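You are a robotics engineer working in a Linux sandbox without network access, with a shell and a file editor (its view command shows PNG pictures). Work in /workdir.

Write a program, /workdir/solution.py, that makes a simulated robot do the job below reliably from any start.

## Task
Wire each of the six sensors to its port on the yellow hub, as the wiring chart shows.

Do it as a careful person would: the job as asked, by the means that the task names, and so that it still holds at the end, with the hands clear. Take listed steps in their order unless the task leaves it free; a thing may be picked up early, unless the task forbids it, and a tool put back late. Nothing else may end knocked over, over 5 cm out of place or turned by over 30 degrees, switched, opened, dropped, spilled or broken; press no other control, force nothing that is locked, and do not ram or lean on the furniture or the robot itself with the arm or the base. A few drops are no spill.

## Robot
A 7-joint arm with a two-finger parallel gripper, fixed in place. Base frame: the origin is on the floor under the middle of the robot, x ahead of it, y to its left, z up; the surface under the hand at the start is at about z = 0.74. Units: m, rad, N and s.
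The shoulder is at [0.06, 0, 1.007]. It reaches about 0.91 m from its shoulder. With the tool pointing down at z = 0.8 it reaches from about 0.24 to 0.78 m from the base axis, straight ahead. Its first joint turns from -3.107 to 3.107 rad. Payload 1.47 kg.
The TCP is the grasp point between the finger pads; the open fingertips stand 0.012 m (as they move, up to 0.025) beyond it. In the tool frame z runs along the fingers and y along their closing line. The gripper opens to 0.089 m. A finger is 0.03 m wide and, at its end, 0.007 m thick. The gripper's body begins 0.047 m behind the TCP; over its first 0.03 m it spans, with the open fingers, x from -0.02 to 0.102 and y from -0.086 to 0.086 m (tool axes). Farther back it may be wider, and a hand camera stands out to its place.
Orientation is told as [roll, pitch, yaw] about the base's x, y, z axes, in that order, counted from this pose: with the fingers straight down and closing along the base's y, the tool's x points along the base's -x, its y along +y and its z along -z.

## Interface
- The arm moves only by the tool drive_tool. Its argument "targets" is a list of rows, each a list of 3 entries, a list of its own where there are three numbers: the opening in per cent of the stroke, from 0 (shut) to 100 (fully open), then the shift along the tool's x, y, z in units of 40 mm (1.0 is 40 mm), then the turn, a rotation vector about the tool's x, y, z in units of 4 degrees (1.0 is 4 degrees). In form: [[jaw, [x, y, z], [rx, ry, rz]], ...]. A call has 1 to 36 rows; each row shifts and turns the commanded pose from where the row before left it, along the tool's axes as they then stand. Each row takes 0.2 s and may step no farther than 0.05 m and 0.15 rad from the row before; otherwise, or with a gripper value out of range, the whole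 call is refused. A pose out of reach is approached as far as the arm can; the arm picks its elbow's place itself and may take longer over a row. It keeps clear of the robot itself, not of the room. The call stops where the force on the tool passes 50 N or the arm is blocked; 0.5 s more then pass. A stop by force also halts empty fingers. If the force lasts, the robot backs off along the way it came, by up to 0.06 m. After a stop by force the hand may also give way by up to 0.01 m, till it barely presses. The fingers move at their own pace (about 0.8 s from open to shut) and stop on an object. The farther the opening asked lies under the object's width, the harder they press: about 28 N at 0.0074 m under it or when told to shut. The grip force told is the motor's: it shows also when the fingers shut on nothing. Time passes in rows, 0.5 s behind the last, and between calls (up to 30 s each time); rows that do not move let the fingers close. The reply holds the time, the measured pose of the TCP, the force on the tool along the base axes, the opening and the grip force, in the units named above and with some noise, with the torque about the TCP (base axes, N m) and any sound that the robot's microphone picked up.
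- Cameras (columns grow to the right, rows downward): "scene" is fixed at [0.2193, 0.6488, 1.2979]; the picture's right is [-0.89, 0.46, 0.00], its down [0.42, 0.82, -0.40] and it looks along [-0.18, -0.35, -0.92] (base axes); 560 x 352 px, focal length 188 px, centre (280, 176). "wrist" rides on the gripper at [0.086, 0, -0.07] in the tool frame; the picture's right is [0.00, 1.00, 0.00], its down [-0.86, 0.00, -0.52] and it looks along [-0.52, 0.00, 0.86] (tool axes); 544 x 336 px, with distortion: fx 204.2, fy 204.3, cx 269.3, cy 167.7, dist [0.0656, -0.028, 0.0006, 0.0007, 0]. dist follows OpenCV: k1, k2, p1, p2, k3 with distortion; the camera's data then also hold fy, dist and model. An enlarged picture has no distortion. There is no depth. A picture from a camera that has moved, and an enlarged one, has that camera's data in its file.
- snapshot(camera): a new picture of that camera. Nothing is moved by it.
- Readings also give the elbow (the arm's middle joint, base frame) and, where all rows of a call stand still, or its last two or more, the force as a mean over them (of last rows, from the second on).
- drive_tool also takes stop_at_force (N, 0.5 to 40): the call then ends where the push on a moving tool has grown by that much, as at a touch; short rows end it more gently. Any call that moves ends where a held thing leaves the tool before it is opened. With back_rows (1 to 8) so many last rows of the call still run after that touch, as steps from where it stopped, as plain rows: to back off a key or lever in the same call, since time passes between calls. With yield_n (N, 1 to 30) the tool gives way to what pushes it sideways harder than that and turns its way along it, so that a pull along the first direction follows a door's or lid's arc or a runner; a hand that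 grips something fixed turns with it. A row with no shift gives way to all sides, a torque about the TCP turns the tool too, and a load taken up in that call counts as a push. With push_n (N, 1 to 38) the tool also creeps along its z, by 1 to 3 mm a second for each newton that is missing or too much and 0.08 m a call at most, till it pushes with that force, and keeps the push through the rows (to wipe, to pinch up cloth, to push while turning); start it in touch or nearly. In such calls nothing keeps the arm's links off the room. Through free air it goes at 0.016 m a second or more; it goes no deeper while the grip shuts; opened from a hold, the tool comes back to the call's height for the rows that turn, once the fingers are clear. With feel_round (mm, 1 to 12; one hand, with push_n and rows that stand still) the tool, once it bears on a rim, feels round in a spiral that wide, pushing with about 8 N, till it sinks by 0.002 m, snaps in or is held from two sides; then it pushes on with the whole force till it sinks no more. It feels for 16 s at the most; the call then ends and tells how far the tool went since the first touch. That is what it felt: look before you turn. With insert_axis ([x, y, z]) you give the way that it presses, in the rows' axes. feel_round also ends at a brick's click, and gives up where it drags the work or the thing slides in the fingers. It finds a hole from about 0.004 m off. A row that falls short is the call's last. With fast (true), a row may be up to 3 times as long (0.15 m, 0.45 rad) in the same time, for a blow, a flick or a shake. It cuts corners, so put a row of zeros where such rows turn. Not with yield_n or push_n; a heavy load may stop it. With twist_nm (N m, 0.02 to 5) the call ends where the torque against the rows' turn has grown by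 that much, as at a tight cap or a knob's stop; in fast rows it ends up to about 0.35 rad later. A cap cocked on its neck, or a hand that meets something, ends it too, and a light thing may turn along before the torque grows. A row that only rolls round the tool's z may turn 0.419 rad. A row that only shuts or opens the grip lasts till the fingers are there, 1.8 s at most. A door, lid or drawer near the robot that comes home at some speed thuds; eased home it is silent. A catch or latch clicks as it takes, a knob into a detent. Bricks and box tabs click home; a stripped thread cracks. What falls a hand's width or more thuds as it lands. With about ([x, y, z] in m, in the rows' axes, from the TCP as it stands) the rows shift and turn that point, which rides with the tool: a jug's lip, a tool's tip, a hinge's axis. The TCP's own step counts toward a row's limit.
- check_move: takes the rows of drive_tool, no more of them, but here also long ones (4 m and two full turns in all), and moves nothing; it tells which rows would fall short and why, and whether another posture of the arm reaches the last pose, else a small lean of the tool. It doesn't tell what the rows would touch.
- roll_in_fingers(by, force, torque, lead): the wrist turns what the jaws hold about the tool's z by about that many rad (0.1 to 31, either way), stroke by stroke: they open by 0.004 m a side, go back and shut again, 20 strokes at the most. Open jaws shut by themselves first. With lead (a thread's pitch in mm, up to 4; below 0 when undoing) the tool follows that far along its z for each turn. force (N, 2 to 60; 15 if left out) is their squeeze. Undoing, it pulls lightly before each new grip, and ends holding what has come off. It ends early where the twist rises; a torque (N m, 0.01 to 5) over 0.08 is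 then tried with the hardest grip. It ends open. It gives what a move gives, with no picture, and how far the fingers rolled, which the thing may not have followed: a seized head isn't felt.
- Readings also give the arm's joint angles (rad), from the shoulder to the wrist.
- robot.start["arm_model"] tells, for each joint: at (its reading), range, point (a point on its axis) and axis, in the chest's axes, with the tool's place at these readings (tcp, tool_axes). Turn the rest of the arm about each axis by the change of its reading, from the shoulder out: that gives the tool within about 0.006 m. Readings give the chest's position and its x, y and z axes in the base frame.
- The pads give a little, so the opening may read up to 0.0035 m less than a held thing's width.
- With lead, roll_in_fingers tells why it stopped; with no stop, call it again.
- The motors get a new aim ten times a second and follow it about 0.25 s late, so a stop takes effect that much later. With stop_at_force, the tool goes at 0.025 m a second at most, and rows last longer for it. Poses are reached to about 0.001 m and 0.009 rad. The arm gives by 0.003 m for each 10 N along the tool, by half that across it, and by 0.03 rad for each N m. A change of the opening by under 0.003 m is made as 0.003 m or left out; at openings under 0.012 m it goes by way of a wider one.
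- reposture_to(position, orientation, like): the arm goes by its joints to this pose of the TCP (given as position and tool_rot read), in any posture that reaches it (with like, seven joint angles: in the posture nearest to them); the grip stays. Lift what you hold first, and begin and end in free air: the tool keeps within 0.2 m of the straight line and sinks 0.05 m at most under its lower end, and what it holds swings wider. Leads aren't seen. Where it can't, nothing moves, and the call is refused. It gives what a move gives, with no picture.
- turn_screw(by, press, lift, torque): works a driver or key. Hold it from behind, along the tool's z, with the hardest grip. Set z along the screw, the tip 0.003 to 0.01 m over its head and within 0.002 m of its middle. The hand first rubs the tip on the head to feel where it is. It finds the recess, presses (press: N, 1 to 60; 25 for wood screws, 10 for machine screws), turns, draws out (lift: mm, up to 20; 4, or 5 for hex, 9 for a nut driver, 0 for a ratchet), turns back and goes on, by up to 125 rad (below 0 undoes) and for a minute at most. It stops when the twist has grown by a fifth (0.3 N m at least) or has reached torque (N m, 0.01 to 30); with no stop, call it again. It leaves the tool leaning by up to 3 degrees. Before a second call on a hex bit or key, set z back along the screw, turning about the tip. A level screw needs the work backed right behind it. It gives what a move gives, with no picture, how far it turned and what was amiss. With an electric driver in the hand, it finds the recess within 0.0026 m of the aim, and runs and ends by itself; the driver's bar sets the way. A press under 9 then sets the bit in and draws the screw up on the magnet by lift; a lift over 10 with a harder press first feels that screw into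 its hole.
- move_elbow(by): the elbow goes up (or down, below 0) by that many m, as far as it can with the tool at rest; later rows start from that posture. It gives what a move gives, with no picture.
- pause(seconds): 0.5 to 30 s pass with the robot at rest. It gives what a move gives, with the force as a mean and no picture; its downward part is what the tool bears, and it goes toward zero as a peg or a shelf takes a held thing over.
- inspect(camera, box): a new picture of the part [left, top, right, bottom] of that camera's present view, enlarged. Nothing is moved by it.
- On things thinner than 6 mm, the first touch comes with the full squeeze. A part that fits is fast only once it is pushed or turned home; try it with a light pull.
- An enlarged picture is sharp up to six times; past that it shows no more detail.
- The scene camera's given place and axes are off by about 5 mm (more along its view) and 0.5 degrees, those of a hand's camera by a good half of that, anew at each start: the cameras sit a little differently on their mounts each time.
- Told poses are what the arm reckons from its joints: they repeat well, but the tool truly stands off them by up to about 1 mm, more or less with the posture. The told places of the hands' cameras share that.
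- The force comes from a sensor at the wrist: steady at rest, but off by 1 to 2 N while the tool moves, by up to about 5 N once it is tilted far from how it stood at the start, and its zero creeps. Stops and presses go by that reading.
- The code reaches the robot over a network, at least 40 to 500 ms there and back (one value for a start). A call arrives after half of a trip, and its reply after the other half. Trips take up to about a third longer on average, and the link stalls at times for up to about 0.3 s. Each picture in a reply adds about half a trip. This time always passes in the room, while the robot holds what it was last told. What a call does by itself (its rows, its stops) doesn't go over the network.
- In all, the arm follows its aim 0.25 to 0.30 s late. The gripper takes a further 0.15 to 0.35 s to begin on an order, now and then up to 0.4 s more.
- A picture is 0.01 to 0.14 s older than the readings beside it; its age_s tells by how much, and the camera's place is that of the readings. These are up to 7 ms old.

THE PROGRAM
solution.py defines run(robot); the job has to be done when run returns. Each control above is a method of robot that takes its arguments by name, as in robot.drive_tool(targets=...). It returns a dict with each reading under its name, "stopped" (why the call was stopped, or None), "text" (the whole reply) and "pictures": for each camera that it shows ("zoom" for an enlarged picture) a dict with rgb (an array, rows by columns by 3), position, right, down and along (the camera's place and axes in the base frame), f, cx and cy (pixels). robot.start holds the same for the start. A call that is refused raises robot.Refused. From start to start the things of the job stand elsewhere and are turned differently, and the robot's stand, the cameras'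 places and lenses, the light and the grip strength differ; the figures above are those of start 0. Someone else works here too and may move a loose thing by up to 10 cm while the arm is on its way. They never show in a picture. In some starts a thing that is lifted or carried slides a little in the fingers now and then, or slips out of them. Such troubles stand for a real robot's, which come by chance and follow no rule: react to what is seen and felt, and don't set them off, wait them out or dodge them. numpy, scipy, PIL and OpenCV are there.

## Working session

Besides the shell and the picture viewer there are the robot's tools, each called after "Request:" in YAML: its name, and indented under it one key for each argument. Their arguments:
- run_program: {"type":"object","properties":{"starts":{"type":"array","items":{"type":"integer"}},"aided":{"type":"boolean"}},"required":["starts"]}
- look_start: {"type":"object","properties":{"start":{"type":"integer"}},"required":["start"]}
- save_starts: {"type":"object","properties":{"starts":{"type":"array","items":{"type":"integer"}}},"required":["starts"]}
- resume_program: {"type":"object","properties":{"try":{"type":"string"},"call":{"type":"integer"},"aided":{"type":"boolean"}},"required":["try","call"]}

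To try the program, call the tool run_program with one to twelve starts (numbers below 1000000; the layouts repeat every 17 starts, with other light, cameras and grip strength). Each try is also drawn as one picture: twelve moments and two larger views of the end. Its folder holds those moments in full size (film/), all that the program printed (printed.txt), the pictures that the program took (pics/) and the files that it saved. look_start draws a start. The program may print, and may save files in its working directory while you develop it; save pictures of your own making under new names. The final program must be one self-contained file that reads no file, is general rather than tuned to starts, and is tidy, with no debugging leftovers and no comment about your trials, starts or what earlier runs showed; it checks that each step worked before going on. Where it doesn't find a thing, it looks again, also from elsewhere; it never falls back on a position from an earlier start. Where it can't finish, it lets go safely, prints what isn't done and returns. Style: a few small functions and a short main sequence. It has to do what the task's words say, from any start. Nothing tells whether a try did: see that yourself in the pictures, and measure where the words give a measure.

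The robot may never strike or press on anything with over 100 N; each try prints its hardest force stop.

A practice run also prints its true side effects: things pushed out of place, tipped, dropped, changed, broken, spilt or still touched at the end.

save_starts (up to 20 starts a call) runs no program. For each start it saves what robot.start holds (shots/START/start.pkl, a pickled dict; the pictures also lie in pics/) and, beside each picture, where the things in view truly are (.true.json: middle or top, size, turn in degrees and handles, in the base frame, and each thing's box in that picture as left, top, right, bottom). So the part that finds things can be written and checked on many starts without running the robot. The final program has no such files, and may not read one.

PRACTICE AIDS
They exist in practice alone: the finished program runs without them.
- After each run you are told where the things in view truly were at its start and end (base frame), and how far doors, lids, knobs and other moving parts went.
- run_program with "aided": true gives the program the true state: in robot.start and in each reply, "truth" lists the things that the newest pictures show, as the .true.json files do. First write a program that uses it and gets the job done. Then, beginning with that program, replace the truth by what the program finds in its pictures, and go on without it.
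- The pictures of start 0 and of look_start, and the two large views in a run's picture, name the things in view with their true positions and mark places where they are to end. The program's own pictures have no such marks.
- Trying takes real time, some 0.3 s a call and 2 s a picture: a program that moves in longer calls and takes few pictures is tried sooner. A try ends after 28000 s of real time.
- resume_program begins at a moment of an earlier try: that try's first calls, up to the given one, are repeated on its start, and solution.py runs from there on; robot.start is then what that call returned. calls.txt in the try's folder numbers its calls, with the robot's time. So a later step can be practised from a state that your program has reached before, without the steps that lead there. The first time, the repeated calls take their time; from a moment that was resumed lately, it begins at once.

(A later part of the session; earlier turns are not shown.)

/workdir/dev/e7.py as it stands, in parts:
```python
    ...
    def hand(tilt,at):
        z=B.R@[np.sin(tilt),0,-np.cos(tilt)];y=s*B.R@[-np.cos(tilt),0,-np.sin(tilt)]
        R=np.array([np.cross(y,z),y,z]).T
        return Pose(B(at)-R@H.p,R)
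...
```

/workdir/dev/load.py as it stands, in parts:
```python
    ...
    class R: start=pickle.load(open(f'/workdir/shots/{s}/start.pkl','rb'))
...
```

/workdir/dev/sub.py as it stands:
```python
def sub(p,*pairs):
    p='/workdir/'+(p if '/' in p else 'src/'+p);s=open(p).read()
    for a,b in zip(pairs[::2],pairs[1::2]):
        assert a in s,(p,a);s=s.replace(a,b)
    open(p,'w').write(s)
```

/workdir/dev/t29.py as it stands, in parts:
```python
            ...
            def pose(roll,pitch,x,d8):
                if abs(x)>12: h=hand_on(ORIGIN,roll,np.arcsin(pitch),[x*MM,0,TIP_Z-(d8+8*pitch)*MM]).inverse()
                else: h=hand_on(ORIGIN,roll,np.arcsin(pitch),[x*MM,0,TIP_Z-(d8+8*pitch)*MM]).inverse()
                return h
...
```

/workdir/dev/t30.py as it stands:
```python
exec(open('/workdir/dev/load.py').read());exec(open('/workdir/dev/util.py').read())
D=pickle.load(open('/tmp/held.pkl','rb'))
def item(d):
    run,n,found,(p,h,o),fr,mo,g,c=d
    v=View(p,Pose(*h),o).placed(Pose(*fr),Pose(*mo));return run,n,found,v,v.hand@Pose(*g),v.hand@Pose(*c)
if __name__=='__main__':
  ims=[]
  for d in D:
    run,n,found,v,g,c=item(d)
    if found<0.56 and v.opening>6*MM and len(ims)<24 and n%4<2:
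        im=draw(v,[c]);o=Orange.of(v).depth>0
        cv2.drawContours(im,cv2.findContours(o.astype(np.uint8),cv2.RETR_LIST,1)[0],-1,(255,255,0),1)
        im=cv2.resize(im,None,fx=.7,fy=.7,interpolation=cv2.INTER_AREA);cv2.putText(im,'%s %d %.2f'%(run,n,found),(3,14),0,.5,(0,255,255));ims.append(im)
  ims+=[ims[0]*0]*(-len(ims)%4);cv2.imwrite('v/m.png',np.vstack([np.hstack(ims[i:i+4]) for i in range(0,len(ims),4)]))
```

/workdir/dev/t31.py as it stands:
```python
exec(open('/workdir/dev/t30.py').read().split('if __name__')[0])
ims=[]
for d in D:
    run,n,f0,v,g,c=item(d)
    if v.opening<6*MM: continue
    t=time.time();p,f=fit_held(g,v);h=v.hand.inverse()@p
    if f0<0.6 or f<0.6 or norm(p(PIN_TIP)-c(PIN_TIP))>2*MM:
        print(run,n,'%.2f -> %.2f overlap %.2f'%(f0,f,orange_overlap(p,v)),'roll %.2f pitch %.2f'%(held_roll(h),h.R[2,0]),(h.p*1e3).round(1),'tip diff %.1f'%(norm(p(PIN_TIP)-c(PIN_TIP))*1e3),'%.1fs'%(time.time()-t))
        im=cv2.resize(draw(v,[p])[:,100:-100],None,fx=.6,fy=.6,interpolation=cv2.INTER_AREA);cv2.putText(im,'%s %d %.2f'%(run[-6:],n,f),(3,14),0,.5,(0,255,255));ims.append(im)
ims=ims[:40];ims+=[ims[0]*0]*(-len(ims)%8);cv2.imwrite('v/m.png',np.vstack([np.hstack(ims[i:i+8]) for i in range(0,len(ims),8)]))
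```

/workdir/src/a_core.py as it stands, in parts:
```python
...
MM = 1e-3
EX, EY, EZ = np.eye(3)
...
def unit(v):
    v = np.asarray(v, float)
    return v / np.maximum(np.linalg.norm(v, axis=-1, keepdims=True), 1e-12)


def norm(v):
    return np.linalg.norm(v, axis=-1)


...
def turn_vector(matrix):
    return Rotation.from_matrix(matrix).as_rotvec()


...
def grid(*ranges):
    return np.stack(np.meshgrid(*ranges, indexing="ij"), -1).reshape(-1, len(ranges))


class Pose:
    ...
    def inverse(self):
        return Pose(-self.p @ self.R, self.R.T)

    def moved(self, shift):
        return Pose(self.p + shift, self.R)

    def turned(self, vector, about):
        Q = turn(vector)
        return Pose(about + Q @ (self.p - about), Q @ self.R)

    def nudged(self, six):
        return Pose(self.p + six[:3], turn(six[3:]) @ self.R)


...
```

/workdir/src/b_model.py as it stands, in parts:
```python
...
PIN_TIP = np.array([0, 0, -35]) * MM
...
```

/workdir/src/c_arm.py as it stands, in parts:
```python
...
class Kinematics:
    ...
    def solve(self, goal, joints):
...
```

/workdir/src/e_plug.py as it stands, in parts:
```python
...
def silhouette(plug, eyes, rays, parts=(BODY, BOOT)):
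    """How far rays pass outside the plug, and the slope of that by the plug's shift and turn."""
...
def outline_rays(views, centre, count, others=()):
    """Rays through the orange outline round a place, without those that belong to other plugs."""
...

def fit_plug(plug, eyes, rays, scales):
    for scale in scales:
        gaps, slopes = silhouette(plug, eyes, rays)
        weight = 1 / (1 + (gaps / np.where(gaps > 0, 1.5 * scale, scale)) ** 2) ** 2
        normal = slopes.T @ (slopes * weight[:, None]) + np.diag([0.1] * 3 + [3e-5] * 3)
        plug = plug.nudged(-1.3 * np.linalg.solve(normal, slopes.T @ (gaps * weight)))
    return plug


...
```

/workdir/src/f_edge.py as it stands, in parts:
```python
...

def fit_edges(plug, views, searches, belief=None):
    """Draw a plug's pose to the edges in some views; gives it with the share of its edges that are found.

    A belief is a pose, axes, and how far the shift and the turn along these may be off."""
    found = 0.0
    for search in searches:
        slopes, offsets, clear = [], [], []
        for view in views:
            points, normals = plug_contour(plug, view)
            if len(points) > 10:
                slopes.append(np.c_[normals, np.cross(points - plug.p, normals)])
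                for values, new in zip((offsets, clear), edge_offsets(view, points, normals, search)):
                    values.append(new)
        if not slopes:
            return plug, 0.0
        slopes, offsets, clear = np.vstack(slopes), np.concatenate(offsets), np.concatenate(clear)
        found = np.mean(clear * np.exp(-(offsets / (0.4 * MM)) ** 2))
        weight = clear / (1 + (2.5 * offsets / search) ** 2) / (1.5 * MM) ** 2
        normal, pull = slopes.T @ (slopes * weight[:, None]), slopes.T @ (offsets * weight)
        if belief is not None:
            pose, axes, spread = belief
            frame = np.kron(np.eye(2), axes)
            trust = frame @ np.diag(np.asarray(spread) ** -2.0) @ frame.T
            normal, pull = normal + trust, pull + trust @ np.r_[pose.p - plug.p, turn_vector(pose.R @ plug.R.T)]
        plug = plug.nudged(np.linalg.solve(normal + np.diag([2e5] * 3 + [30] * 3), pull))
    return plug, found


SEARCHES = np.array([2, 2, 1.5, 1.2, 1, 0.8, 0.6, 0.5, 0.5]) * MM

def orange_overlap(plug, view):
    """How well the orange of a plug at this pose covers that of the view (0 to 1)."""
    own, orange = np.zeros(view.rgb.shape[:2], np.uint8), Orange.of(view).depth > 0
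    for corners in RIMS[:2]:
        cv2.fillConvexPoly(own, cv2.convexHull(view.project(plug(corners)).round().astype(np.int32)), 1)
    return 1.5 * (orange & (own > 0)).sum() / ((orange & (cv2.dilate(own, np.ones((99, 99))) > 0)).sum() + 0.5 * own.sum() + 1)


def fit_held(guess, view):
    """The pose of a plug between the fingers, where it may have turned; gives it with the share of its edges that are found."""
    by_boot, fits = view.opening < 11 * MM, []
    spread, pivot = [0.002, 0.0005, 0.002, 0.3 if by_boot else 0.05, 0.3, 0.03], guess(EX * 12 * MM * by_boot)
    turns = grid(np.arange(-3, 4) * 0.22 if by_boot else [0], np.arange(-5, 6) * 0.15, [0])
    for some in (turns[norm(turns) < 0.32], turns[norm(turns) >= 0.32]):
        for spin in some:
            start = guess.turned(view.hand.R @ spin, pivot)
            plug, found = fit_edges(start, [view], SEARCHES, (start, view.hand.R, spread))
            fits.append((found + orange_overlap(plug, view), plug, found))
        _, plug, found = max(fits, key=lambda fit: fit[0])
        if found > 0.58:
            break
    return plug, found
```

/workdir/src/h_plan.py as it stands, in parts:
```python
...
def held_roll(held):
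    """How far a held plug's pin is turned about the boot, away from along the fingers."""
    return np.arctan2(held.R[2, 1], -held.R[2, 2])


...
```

View /workdir/v/m.png

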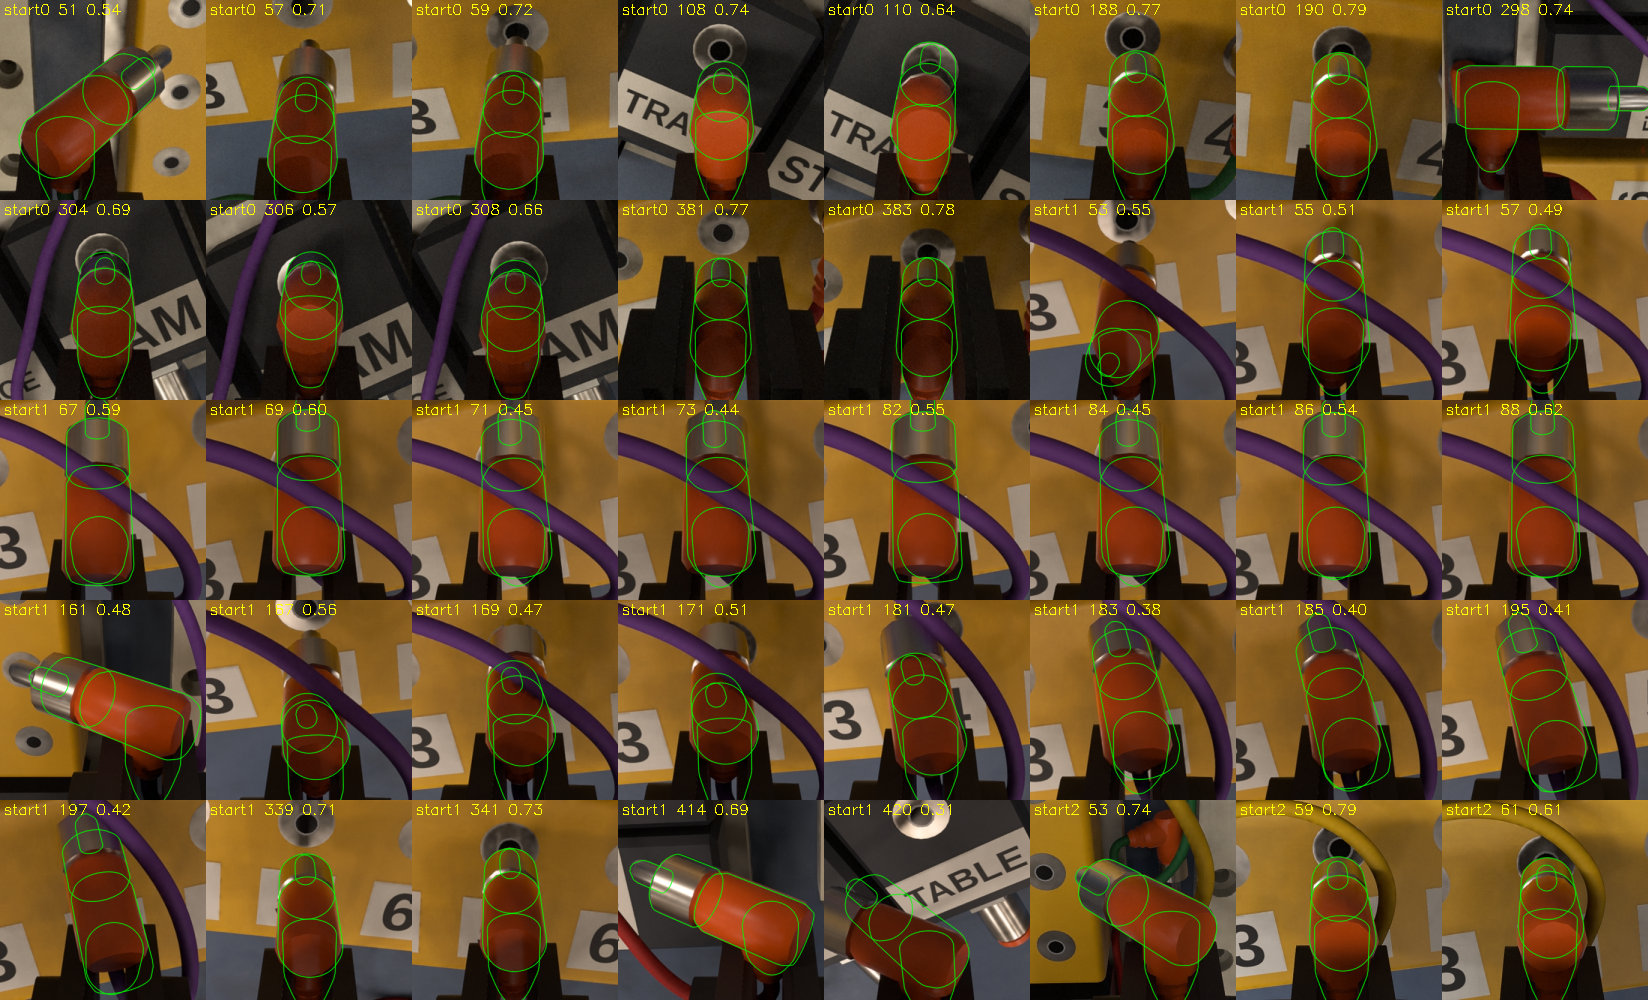

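```bash
cd /workdir && sed -i 's/np.arcsin(pitch)/-np.arcsin(pitch)/g' dev/t29.py && python3 dev/t29.py && python3 - <<'E'
exec(open('/workdir/dev/sub.py').read())
s=open('src/f_edge.py').read();s=s[:s.index('\n\ndef orange_overlap')]
s+='''

def fit_held(guess, view):
    """The pose of a plug between the fingers, where it may have turned; gives it with the share of its edges that are found."""
    by_boot, fits = view.opening < 11 * MM, []
    spread, pivot = [0.0015, 0.0005, 0.002, 0.3 if by_boot else 0.05, 0.3, 0.03], guess(EX * 12 * MM * by_boot)
    eyes, rays = outline_rays([view], guess([0, 0, -5 * MM]), 200)
    turns = grid(np.arange(-2, 3) * 0.25 if by_boot else [0], np.arange(-4, 5) * 0.18, [0])
    for some in (turns[norm(turns) < 0.32], turns[norm(turns) >= 0.32]):
        for spin in some:
            belief = guess.turned(view.hand.R @ spin, pivot), view.hand.R, spread
            plug = fit_plug(belief[0], eyes, rays, np.array([3, 2, 1.5, 1, 0.7, 0.5]) * MM, belief)
            plug, found = fit_edges(plug, [view], SEARCHES[2:], belief)
            gaps = silhouette(plug, eyes, rays)[0] / MM
            fits.append((found + np.sum(np.exp(-(gaps / 0.4) ** 2) - np.clip(gaps / 1.5, 0, 1)) / (len(gaps) + 1), plug, found))
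        _, plug, found = max(fits, key=lambda fit: fit[0])
        if found > 0.65:
            break
    return plug, found
'''
open('src/f_edge.py','w').write(s)
sub('f_edge.py','''        if belief is not None:
            pose, axes, spread = belief
            frame = np.kron(np.eye(2), axes)
            trust = frame @ np.diag(np.asarray(spread) ** -2.0) @ frame.T
            normal, pull = normal + trust, pull + trust @ np.r_[pose.p - plug.p, turn_vector(pose.R @ plug.R.T)]
        plug = plug.nudged(np.linalg.solve(normal + np.diag([2e5] * 3 + [30] * 3), pull))
''','''        trust, back = belief_terms(belief, plug)
        plug = plug.nudged(np.linalg.solve(normal + trust + np.diag([2e5] * 3 + [30] * 3), pull + back))
''','''searches, belief=None):
    """Draw a plug's pose to the edges in some views; gives it with the share of its edges that are found.

    A belief is a pose, axes, and how far the shift and the turn along these may be off."""''','''searches, belief):
    """Draw a plug's pose to the edges in some views; gives it with the share of its edges that are found."""''')
sub('e_plug.py','''def fit_plug(plug, eyes, rays, scales):
''','''def belief_terms(belief, plug):
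    """What a belief adds to a fit's equations; it is a pose, axes, and how far the shift and the turn along these may be off."""
    pose, axes, spread = belief
    frame = np.kron(np.eye(2), axes)
    trust = frame @ np.diag(np.asarray(spread) ** -2.0) @ frame.T
    return trust, trust @ np.r_[pose.p - plug.p, turn_vector(pose.R @ plug.R.T)]


def fit_plug(plug, eyes, rays, scales, belief=None):
''','''        normal = slopes.T @ (slopes * weight[:, None]) + np.diag([0.1] * 3 + [3e-5] * 3)
        plug = plug.nudged(-1.3 * np.linalg.solve(normal, slopes.T @ (gaps * weight)))
''','''        trust, back = (0, 0) if belief is None else belief_terms(belief, plug)
        normal = slopes.T @ (slopes * weight[:, None]) + np.diag([0.1] * 3 + [3e-5] * 3) + trust * (2 * MM) ** 2
        plug = plug.nudged(1.3 * np.linalg.solve(normal, back * (2 * MM) ** 2 - slopes.T @ (gaps * weight)))
''')
sub('dev/t31.py',"overlap %.2f'%(f0,f,orange_overlap(p,v))","'%(f0,f)")
E
python3 dev/t31.py
```

```text
runs/020_start11 2 3
runs/026_start11 13 17
72
026_start0 57 0.67 -> 0.72  roll -0.05 pitch 0.31 [23.9 -0.  15.1] tip diff 2.5 0.2s
026_start0 59 0.77 -> 0.69  roll -0.06 pitch 0.38 [23.5 -0.  15.3] tip diff 4.7 0.2s
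026_start0 102 0.72 -> 0.68  roll 1.48 pitch -0.05 [24.6 -0.  19.9] tip diff 2.0 0.2s
026_start0 188 0.59 -> 0.75  roll 0.03 pitch 0.01 [23.3  0.  17.1] tip diff 2.3 0.2s
026_start0 190 0.57 -> 0.78  roll 0.03 pitch 0.01 [23.1  0.  17.1] tip diff 2.4 0.2s
026_start0 298 0.68 -> 0.75  roll -1.59 pitch 0.08 [24.5 -0.3 18.9] tip diff 3.7 0.2s
026_start0 304 0.65 -> 0.76  roll -0.02 pitch -0.14 [24.6 -0.2 21. ] tip diff 5.1 0.2s
026_start0 308 0.77 -> 0.76  roll -0.02 pitch -0.15 [25.4 -0.1 19.8] tip diff 2.1 0.2s
026_start1 53 0.53 -> 0.71  roll -0.01 pitch 0.14 [25.1 -0.5 18.9] tip diff 7.3 0.2s
026_start1 55 0.55 -> 0.57  roll 0.02 pitch 0.15 [25.3 -0.3 18.7] tip diff 9.1 1.1s
026_start1 57 0.59 -> 0.65  roll 0.00 pitch 0.15 [24.3 -0.3 20. ] tip diff 9.1 1.1s
026_start1 67 0.42 -> 0.64  roll 0.07 pitch 0.60 [23.9 -0.9  9.5] tip diff 29.0 1.0s
026_start1 69 0.49 -> 0.62  roll 0.04 pitch 0.59 [24.2 -0.7  9.1] tip diff 27.6 1.1s
026_start1 71 0.45 -> 0.62  roll 0.04 pitch 0.59 [24.1 -0.8  9.1] tip diff 27.7 1.1s
026_start1 73 0.46 -> 0.67  roll 0.07 pitch 0.53 [24.3 -0.5 10.1] tip diff 24.7 1.1s
026_start1 82 0.46 -> 0.69  roll 0.06 pitch 0.53 [24.5 -0.5 10. ] tip diff 25.1 1.1s
026_start1 84 0.46 -> 0.68  roll 0.05 pitch 0.53 [24.5 -0.5  9.9] tip diff 25.1 1.1s
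026_start1 86 0.45 -> 0.69  roll 0.07 pitch 0.51 [24.8 -0.5  9.7] tip diff 24.6 1.0s
026_start1 88 0.44 -> 0.67  roll 0.05 pitch 0.50 [25.  -0.5  9.6] tip diff 23.6 1.1s
026_start1 167 0.43 -> 0.73  roll 0.04 pitch 0.25 [23.6 -0.8 15.7] tip diff 9.4 0.2s
026_start1 169 0.39 -> 0.66  roll 0.05 pitch 0.25 [23.6 -0.6 15.6] tip diff 10.4 0.2s
026_start1 171 0.42 -> 0.66  roll 0.05 pitch 0.26 [22.8 -0.5 16.8] tip diff 10.2 0.2s
026_start1 181 0.38 -> 0.44  roll 0.44 pitch 0.67 [20.1 -0.2  7.9] tip diff 32.3 1.0s
026_start1 183 0.38 -> 0.40  roll 0.36 pitch 0.56 [22.6 -0.2 10. ] tip diff 26.8 1.1s
026_start1 185 0.39 -> 0.52  roll 0.23 pitch 0.45 [22.3 -0.7 12.1] tip diff 19.5 1.1s
026_start1 195 0.44 -> 0.52  roll 0.32 pitch 0.51 [22.  -0.7 12.1] tip diff 22.1 1.0s
026_start1 197 0.46 -> 0.57  roll 0.30 pitch 0.52 [21.9 -0.8 12.3] tip diff 21.3 1.1s
026_start1 414 0.38 -> 0.49  roll 1.10 pitch 0.21 [20.9 -2.1 18.5] tip diff 5.0 1.0s
026_start1 420 0.27 -> 0.31  roll 1.37 pitch -0.02 [21.3  1.4 20.4] tip diff 38.1 1.0s
026_start2 53 0.66 -> 0.65  roll 0.79 pitch 0.03 [23.   0.  18.4] tip diff 4.7 0.2s
026_start2 183 0.55 -> 0.76  roll 1.61 pitch 0.27 [24.   0.1 19.6] tip diff 0.8 0.2s
026_start2 261 0.52 -> 0.78  roll 0.05 pitch -0.12 [23.9 -0.1 20.9] tip diff 2.0 0.2s
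026_start2 342 0.77 -> 0.74  roll 0.05 pitch 0.28 [23.7 -0.  12.9] tip diff 2.2 0.2s
026_start2 344 0.79 -> 0.73  roll 0.04 pitch 0.30 [23.6 -0.  12.9] tip diff 2.9 0.2s
026_start3 55 0.72 -> 0.82  roll 0.00 pitch -0.05 [23.1  0.3 21.5] tip diff 2.4 0.2s
026_start3 106 0.72 -> 0.71  roll 0.03 pitch -0.22 [24.7  0.4 22.1] tip diff 2.5 0.2s
026_start3 246 0.84 -> 0.63  roll 0.02 pitch 0.28 [24.4  0.4 16.3] tip diff 4.1 1.0s
026_start4 54 0.67 -> 0.58  roll 0.00 pitch -0.07 [ 1.4 -0.1 14.7] tip diff 2.7 0.2s
026_start4 102 0.54 -> 0.71  roll 1.56 pitch 0.10 [26.1 -0.2 21.4] tip diff 0.8 0.2s
026_start9 51 0.60 -> 0.80  roll 0.01 pitch -0.01 [-0.1  0.  13.8] tip diff 2.0 0.1s
```

View /workdir/v/m.png

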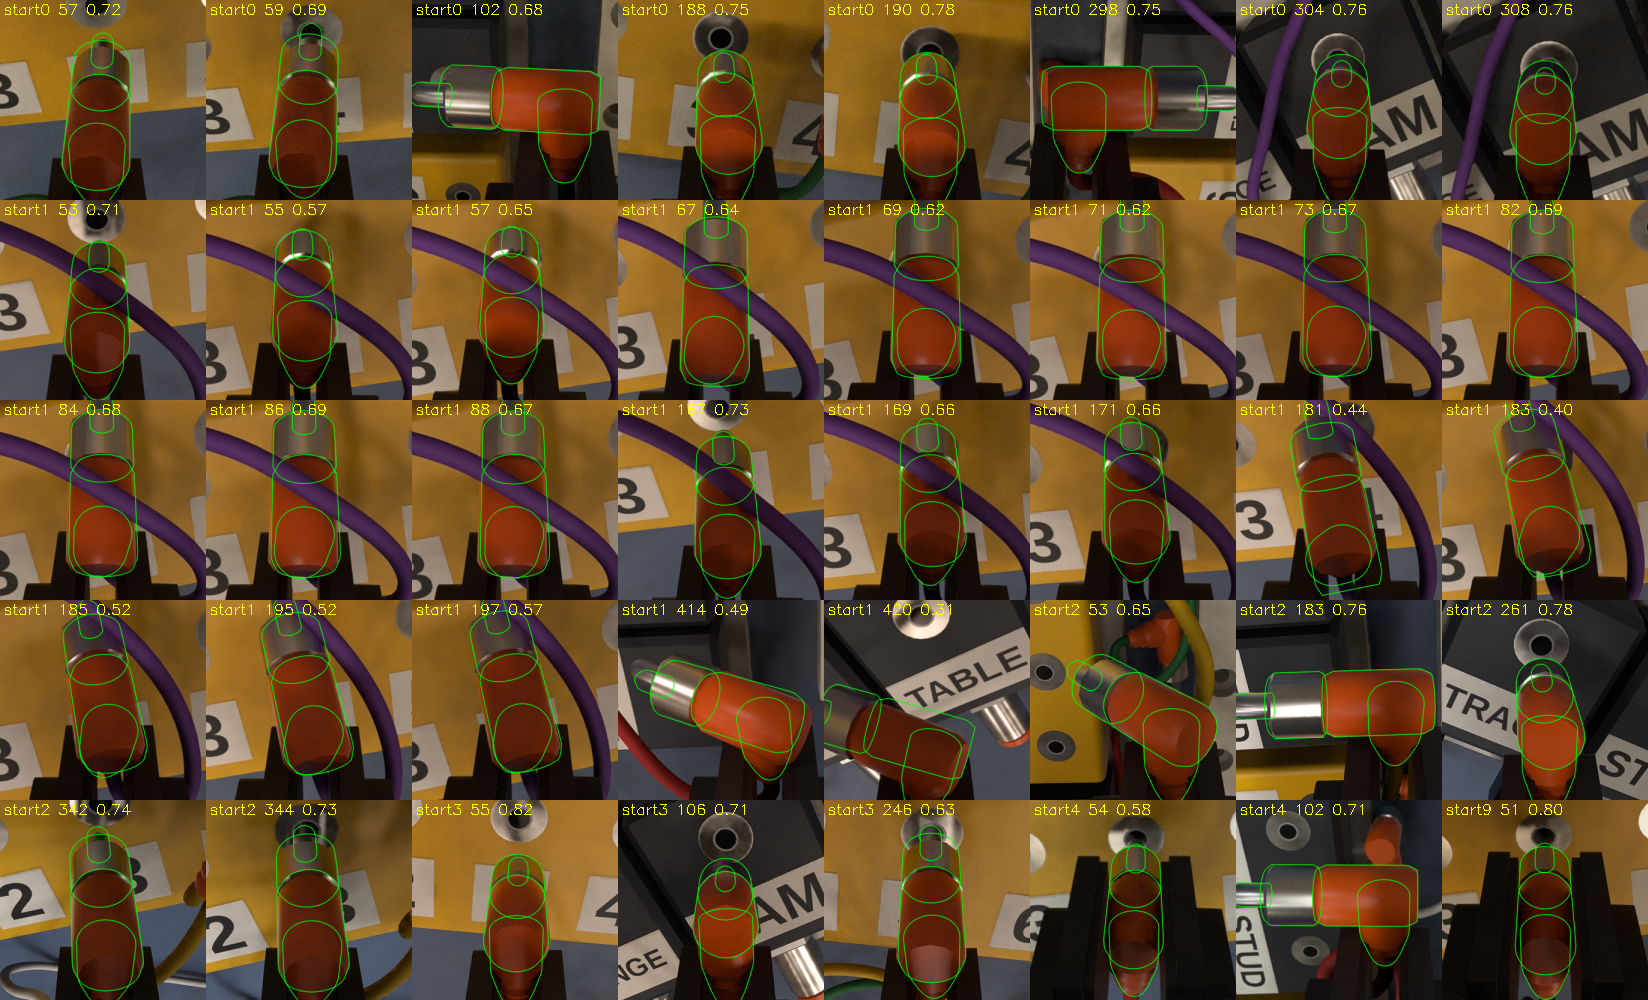

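```bash
cd /workdir && python3 - <<'E'
s=open('src/f_edge.py').read();s=s[:s.index('\n\ndef fit_held')]
s+='''

def fit_held(guess, view):
    """The pose of a plug between the fingers, where it may have turned; gives it with the share of its edges that are found."""
    by_boot, axes = view.opening < 11 * MM, view.hand.R
    spread, pivot = [0.0015, 0.0005, 0.003, 0.3 if by_boot else 0.05, 0.3, 0.03], guess(EX * 12 * MM * by_boot)
    eyes, rays = outline_rays([view], guess([0, 0, -5 * MM]), 200)

    def fit_from(start, belief):
        plug, found = fit_edges(start, [view], SEARCHES, belief)
        gaps = silhouette(plug, eyes, rays)[0] / MM
        return found + np.sum(np.exp(-(gaps / 0.6) ** 2) / 2 - np.clip(gaps / 1.5, 0, 1)) / (len(gaps) + 1), plug, found, belief

    fits, turns = [], grid(np.arange(-2, 3) * 0.25 if by_boot else [0], np.arange(-4, 5) * 0.18, [0])
    for some in (turns[norm(turns) < 0.32], turns[norm(turns) >= 0.32]):
        for spin in some:
            belief = guess.turned(axes @ spin, pivot), axes, spread
            outlined = fit_plug(belief[0], eyes, rays, np.array([3, 2, 1.5, 1, 0.7, 0.5]) * MM, belief)
            fits += [fit_from(start, belief) for start in (belief[0], outlined)]
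        _, plug, found, belief = max(fits, key=lambda fit: fit[0])
        for pitch, depth in grid([-0.07, 0, 0.07], [-1.5 * MM, 0, 1.5 * MM]):
            start = plug.turned(axes[:, 1] * pitch, plug.p).moved(depth * unit(plug.p - view.camera.p))
            fits.append(fit_from(start, belief))
        _, plug, found, _ = max(fits, key=lambda fit: fit[0])
        if found > 0.65:
            break
    return plug, found
'''
open('src/f_edge.py','w').write(s)
E
cat > dev/t32.py <<'E'
exec(open('/workdir/dev/t30.py').read().split('if __name__')[0])
last=None;R=[];rng=np.random.default_rng(0)
for d in D:
    run,n,f0,v,g,c=item(d)
    if v.opening<6*MM or not run.startswith('026'): continue
    t=time.time();p,f=fit_held(g,v);h=v.hand.inverse()@p;t=time.time()-t
    g2=g.turned(v.hand.R@[rng.normal()*.08*(v.opening<.011),rng.normal()*.1,0],g(EX*.012*(v.opening<.011))).moved(v.hand.R@(rng.normal(size=3)*[.0006,0,.001]))
    p2,f2=fit_held(g2,v)
    s='%s %d %.2f -> %.2f %.2f roll %.2f pitch %.2f tip %s vs old %s vs perturbed %s %.1fs'%(run[4:],n,f0,f,f2,held_roll(h),h.R[2,0],(h(PIN_TIP)*1e3).round(1),((p(PIN_TIP)-c(PIN_TIP))@v.hand.R*1e3).round(1)[[0,2]],((p2(PIN_TIP)-p(PIN_TIP))@v.hand.R*1e3).round(1)[[0,2]],t)
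    if abs(held_roll(h))<.15 and f0>.5: print(s)
E
python3 dev/t32.py
```

```text
start0 57 0.67 -> 0.83 0.74 roll -0.06 pitch 0.26 tip [32.2  1.9 49.4] vs old [-0.8 -0.6] vs perturbed [ 2.5 -1.4] 0.6s
start0 59 0.77 -> 0.71 0.78 roll -0.05 pitch 0.31 tip [34.7  1.6 48.4] vs old [ 1.8 -1.7] vs perturbed [-2.8  1.5] 0.6s
start0 108 0.61 -> 0.76 0.76 roll -0.02 pitch -0.17 tip [17.5  0.8 57.3] vs old [-1.4  0.4] vs perturbed [ 0.3 -1. ] 0.6s
start0 110 0.74 -> 0.79 0.77 roll -0.02 pitch -0.18 tip [17.8  0.7 56. ] vs old [-0.9 -0.7] vs perturbed [0.1 0. ] 0.6s
start0 188 0.59 -> 0.77 0.77 roll 0.03 pitch 0.01 tip [23.2 -1.1 52.5] vs old [-0.9 -0.1] vs perturbed [ 0.2 -0.5] 0.6s
start0 190 0.57 -> 0.80 0.80 roll 0.03 pitch 0.01 tip [23.3 -1.2 52.6] vs old [-1.  -0.1] vs perturbed [0. 0.] 0.6s
start0 304 0.65 -> 0.78 0.76 roll -0.02 pitch -0.14 tip [19.7  0.6 55.7] vs old [4.8 0.8] vs perturbed [ 0.  -0.3] 0.6s
start0 306 0.75 -> 0.77 0.76 roll -0.03 pitch -0.14 tip [20.3  0.9 54.5] vs old [-0.5 -1.7] vs perturbed [-0.1  0.3] 0.6s
start0 308 0.77 -> 0.77 0.77 roll -0.02 pitch -0.15 tip [20.1  0.7 54.6] vs old [-0.7 -1.8] vs perturbed [-0.5  1.1] 0.7s
start0 381 0.73 -> 0.73 0.76 roll -0.02 pitch -0.12 tip [-4.7  0.7 48.5] vs old [-0.5 -0.7] vs perturbed [-1.5 -1. ] 0.3s
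start0 383 0.71 -> 0.78 0.76 roll -0.01 pitch -0.15 tip [-6.   0.4 48.4] vs old [-0.7 -0.8] vs perturbed [ 0.2 -1.2] 0.3s
start1 53 0.53 -> 0.72 0.72 roll -0.01 pitch 0.15 tip [30.2 -0.2 53.5] vs old [6.8 2.7] vs perturbed [-0.1  0.3] 0.6s
start1 55 0.55 -> 0.65 0.64 roll 0.00 pitch 0.14 tip [29.8 -0.4 53.7] vs old [7.9 3.5] vs perturbed [-0.   0.1] 2.5s
start1 57 0.59 -> 0.68 0.67 roll 0.00 pitch 0.14 tip [30.  -0.4 53.7] vs old [8.1 3.7] vs perturbed [ 0.4 -1. ] 0.6s
start1 339 0.76 -> 0.82 0.79 roll 0.03 pitch 0.06 tip [24.1 -1.8 53.9] vs old [0.3 0. ] vs perturbed [ 0.  -0.3] 0.6s
start1 341 0.84 -> 0.81 0.76 roll 0.03 pitch 0.06 tip [24.1 -1.8 53.9] vs old [-0.6 -0.2] vs perturbed [ 0.2 -0.7] 0.7s
start2 59 0.78 -> 0.81 0.81 roll 0.02 pitch -0.12 tip [18.6 -0.6 53.5] vs old [-0.6 -1.5] vs perturbed [-0.3  1. ] 0.6s
start2 61 0.82 -> 0.85 0.85 roll 0.02 pitch -0.11 tip [18.9 -0.6 53.2] vs old [-0.9 -1.6] vs perturbed [-0.   0.2] 0.8s
start2 261 0.52 -> 0.79 0.78 roll 0.05 pitch -0.12 tip [19.6 -1.8 55.7] vs old [-0.5 -1.1] vs perturbed [-0.   0.1] 0.6s
start2 263 0.68 -> 0.78 0.77 roll 0.05 pitch -0.11 tip [19.6 -1.7 56.1] vs old [-1.6 -0.8] vs perturbed [ 0.  -0.2] 0.6s
start2 342 0.77 -> 0.80 0.79 roll 0.04 pitch 0.22 tip [30.7 -1.5 47.5] vs old [-0.9 -0.2] vs perturbed [-0.1  0.1] 0.7s
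start2 344 0.79 -> 0.73 0.72 roll 0.04 pitch 0.31 tip [34.1 -1.5 46.6] vs old [ 1.9 -1.8] vs perturbed [-0.1 -0.9] 0.7s
start3 55 0.72 -> 0.82 0.83 roll 0.01 pitch -0.05 tip [21.5  0.1 56.1] vs old [-0.5  1.7] vs perturbed [-0.3  0.7] 0.7s
start3 57 0.77 -> 0.87 0.86 roll 0.01 pitch -0.06 tip [21.5  0.3 56. ] vs old [0.2 1.6] vs perturbed [ 0.1 -0.1] 0.7s
start3 106 0.72 -> 0.78 0.77 roll 0.03 pitch -0.24 tip [16.  -0.4 56.2] vs old [0.3 2. ] vs perturbed [ 0.2 -0.3] 0.7s
start3 108 0.76 -> 0.79 0.79 roll 0.03 pitch -0.25 tip [16.3 -0.4 55.4] vs old [0.7 1. ] vs perturbed [-0.4  0.8] 0.7s
start3 244 0.84 -> 0.84 0.84 roll 0.01 pitch 0.19 tip [30.9  0.1 50.6] vs old [0.3 0.2] vs perturbed [-0.3  0.7] 0.7s
start3 246 0.84 -> 0.83 0.84 roll -0.00 pitch 0.19 tip [30.5  0.2 51.1] vs old [0.4 0.5] vs perturbed [ 0.3 -0.6] 0.6s
start3 328 0.74 -> 0.75 0.76 roll 0.02 pitch 0.03 tip [25.4 -0.4 56.3] vs old [0.6 1.3] vs perturbed [ 0.1 -0.3] 0.6s
start3 330 0.77 -> 0.80 0.79 roll 0.01 pitch 0.03 tip [25.5 -0.4 56. ] vs old [0.9 0.9] vs perturbed [-0.1  0.4] 0.7s
start4 52 0.61 -> 0.73 0.67 roll -0.00 pitch 0.03 tip [ 1.2 -0.1 48.9] vs old [1.6 0.8] vs perturbed [ 1.9 -0.5] 0.3s
start4 54 0.67 -> 0.70 0.71 roll -0.01 pitch 0.09 tip [ 3.9  0.3 48.7] vs old [2.8 0.7] vs perturbed [-0.4  0.2] 0.3s
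start4 56 0.66 -> 0.70 0.74 roll -0.00 pitch 0.04 tip [ 1.2 -0.  49.1] vs old [-2.1  0.8] vs perturbed [-0.6  0.5] 0.3s
start4 58 0.69 -> 0.72 0.72 roll -0.00 pitch 0.03 tip [ 1.  -0.  49.1] vs old [0.8 0.5] vs perturbed [-0.2  0.1] 0.3s
start9 49 0.64 -> 0.79 0.76 roll 0.01 pitch -0.01 tip [-0.6 -0.3 49. ] vs old [-0.9  1.4] vs perturbed [ 0.3 -0.6] 0.3s
start9 51 0.60 -> 0.81 0.81 roll 0.01 pitch -0.01 tip [-0.7 -0.3 49. ] vs old [1.4 1.4] vs perturbed [-0.1  0.1] 0.3s
start9 53 0.73 -> 0.78 0.78 roll 0.00 pitch -0.01 tip [-0.8 -0.1 49.1] vs old [1.4 1.2] vs perturbed [-0.4  0.4] 0.3s
```

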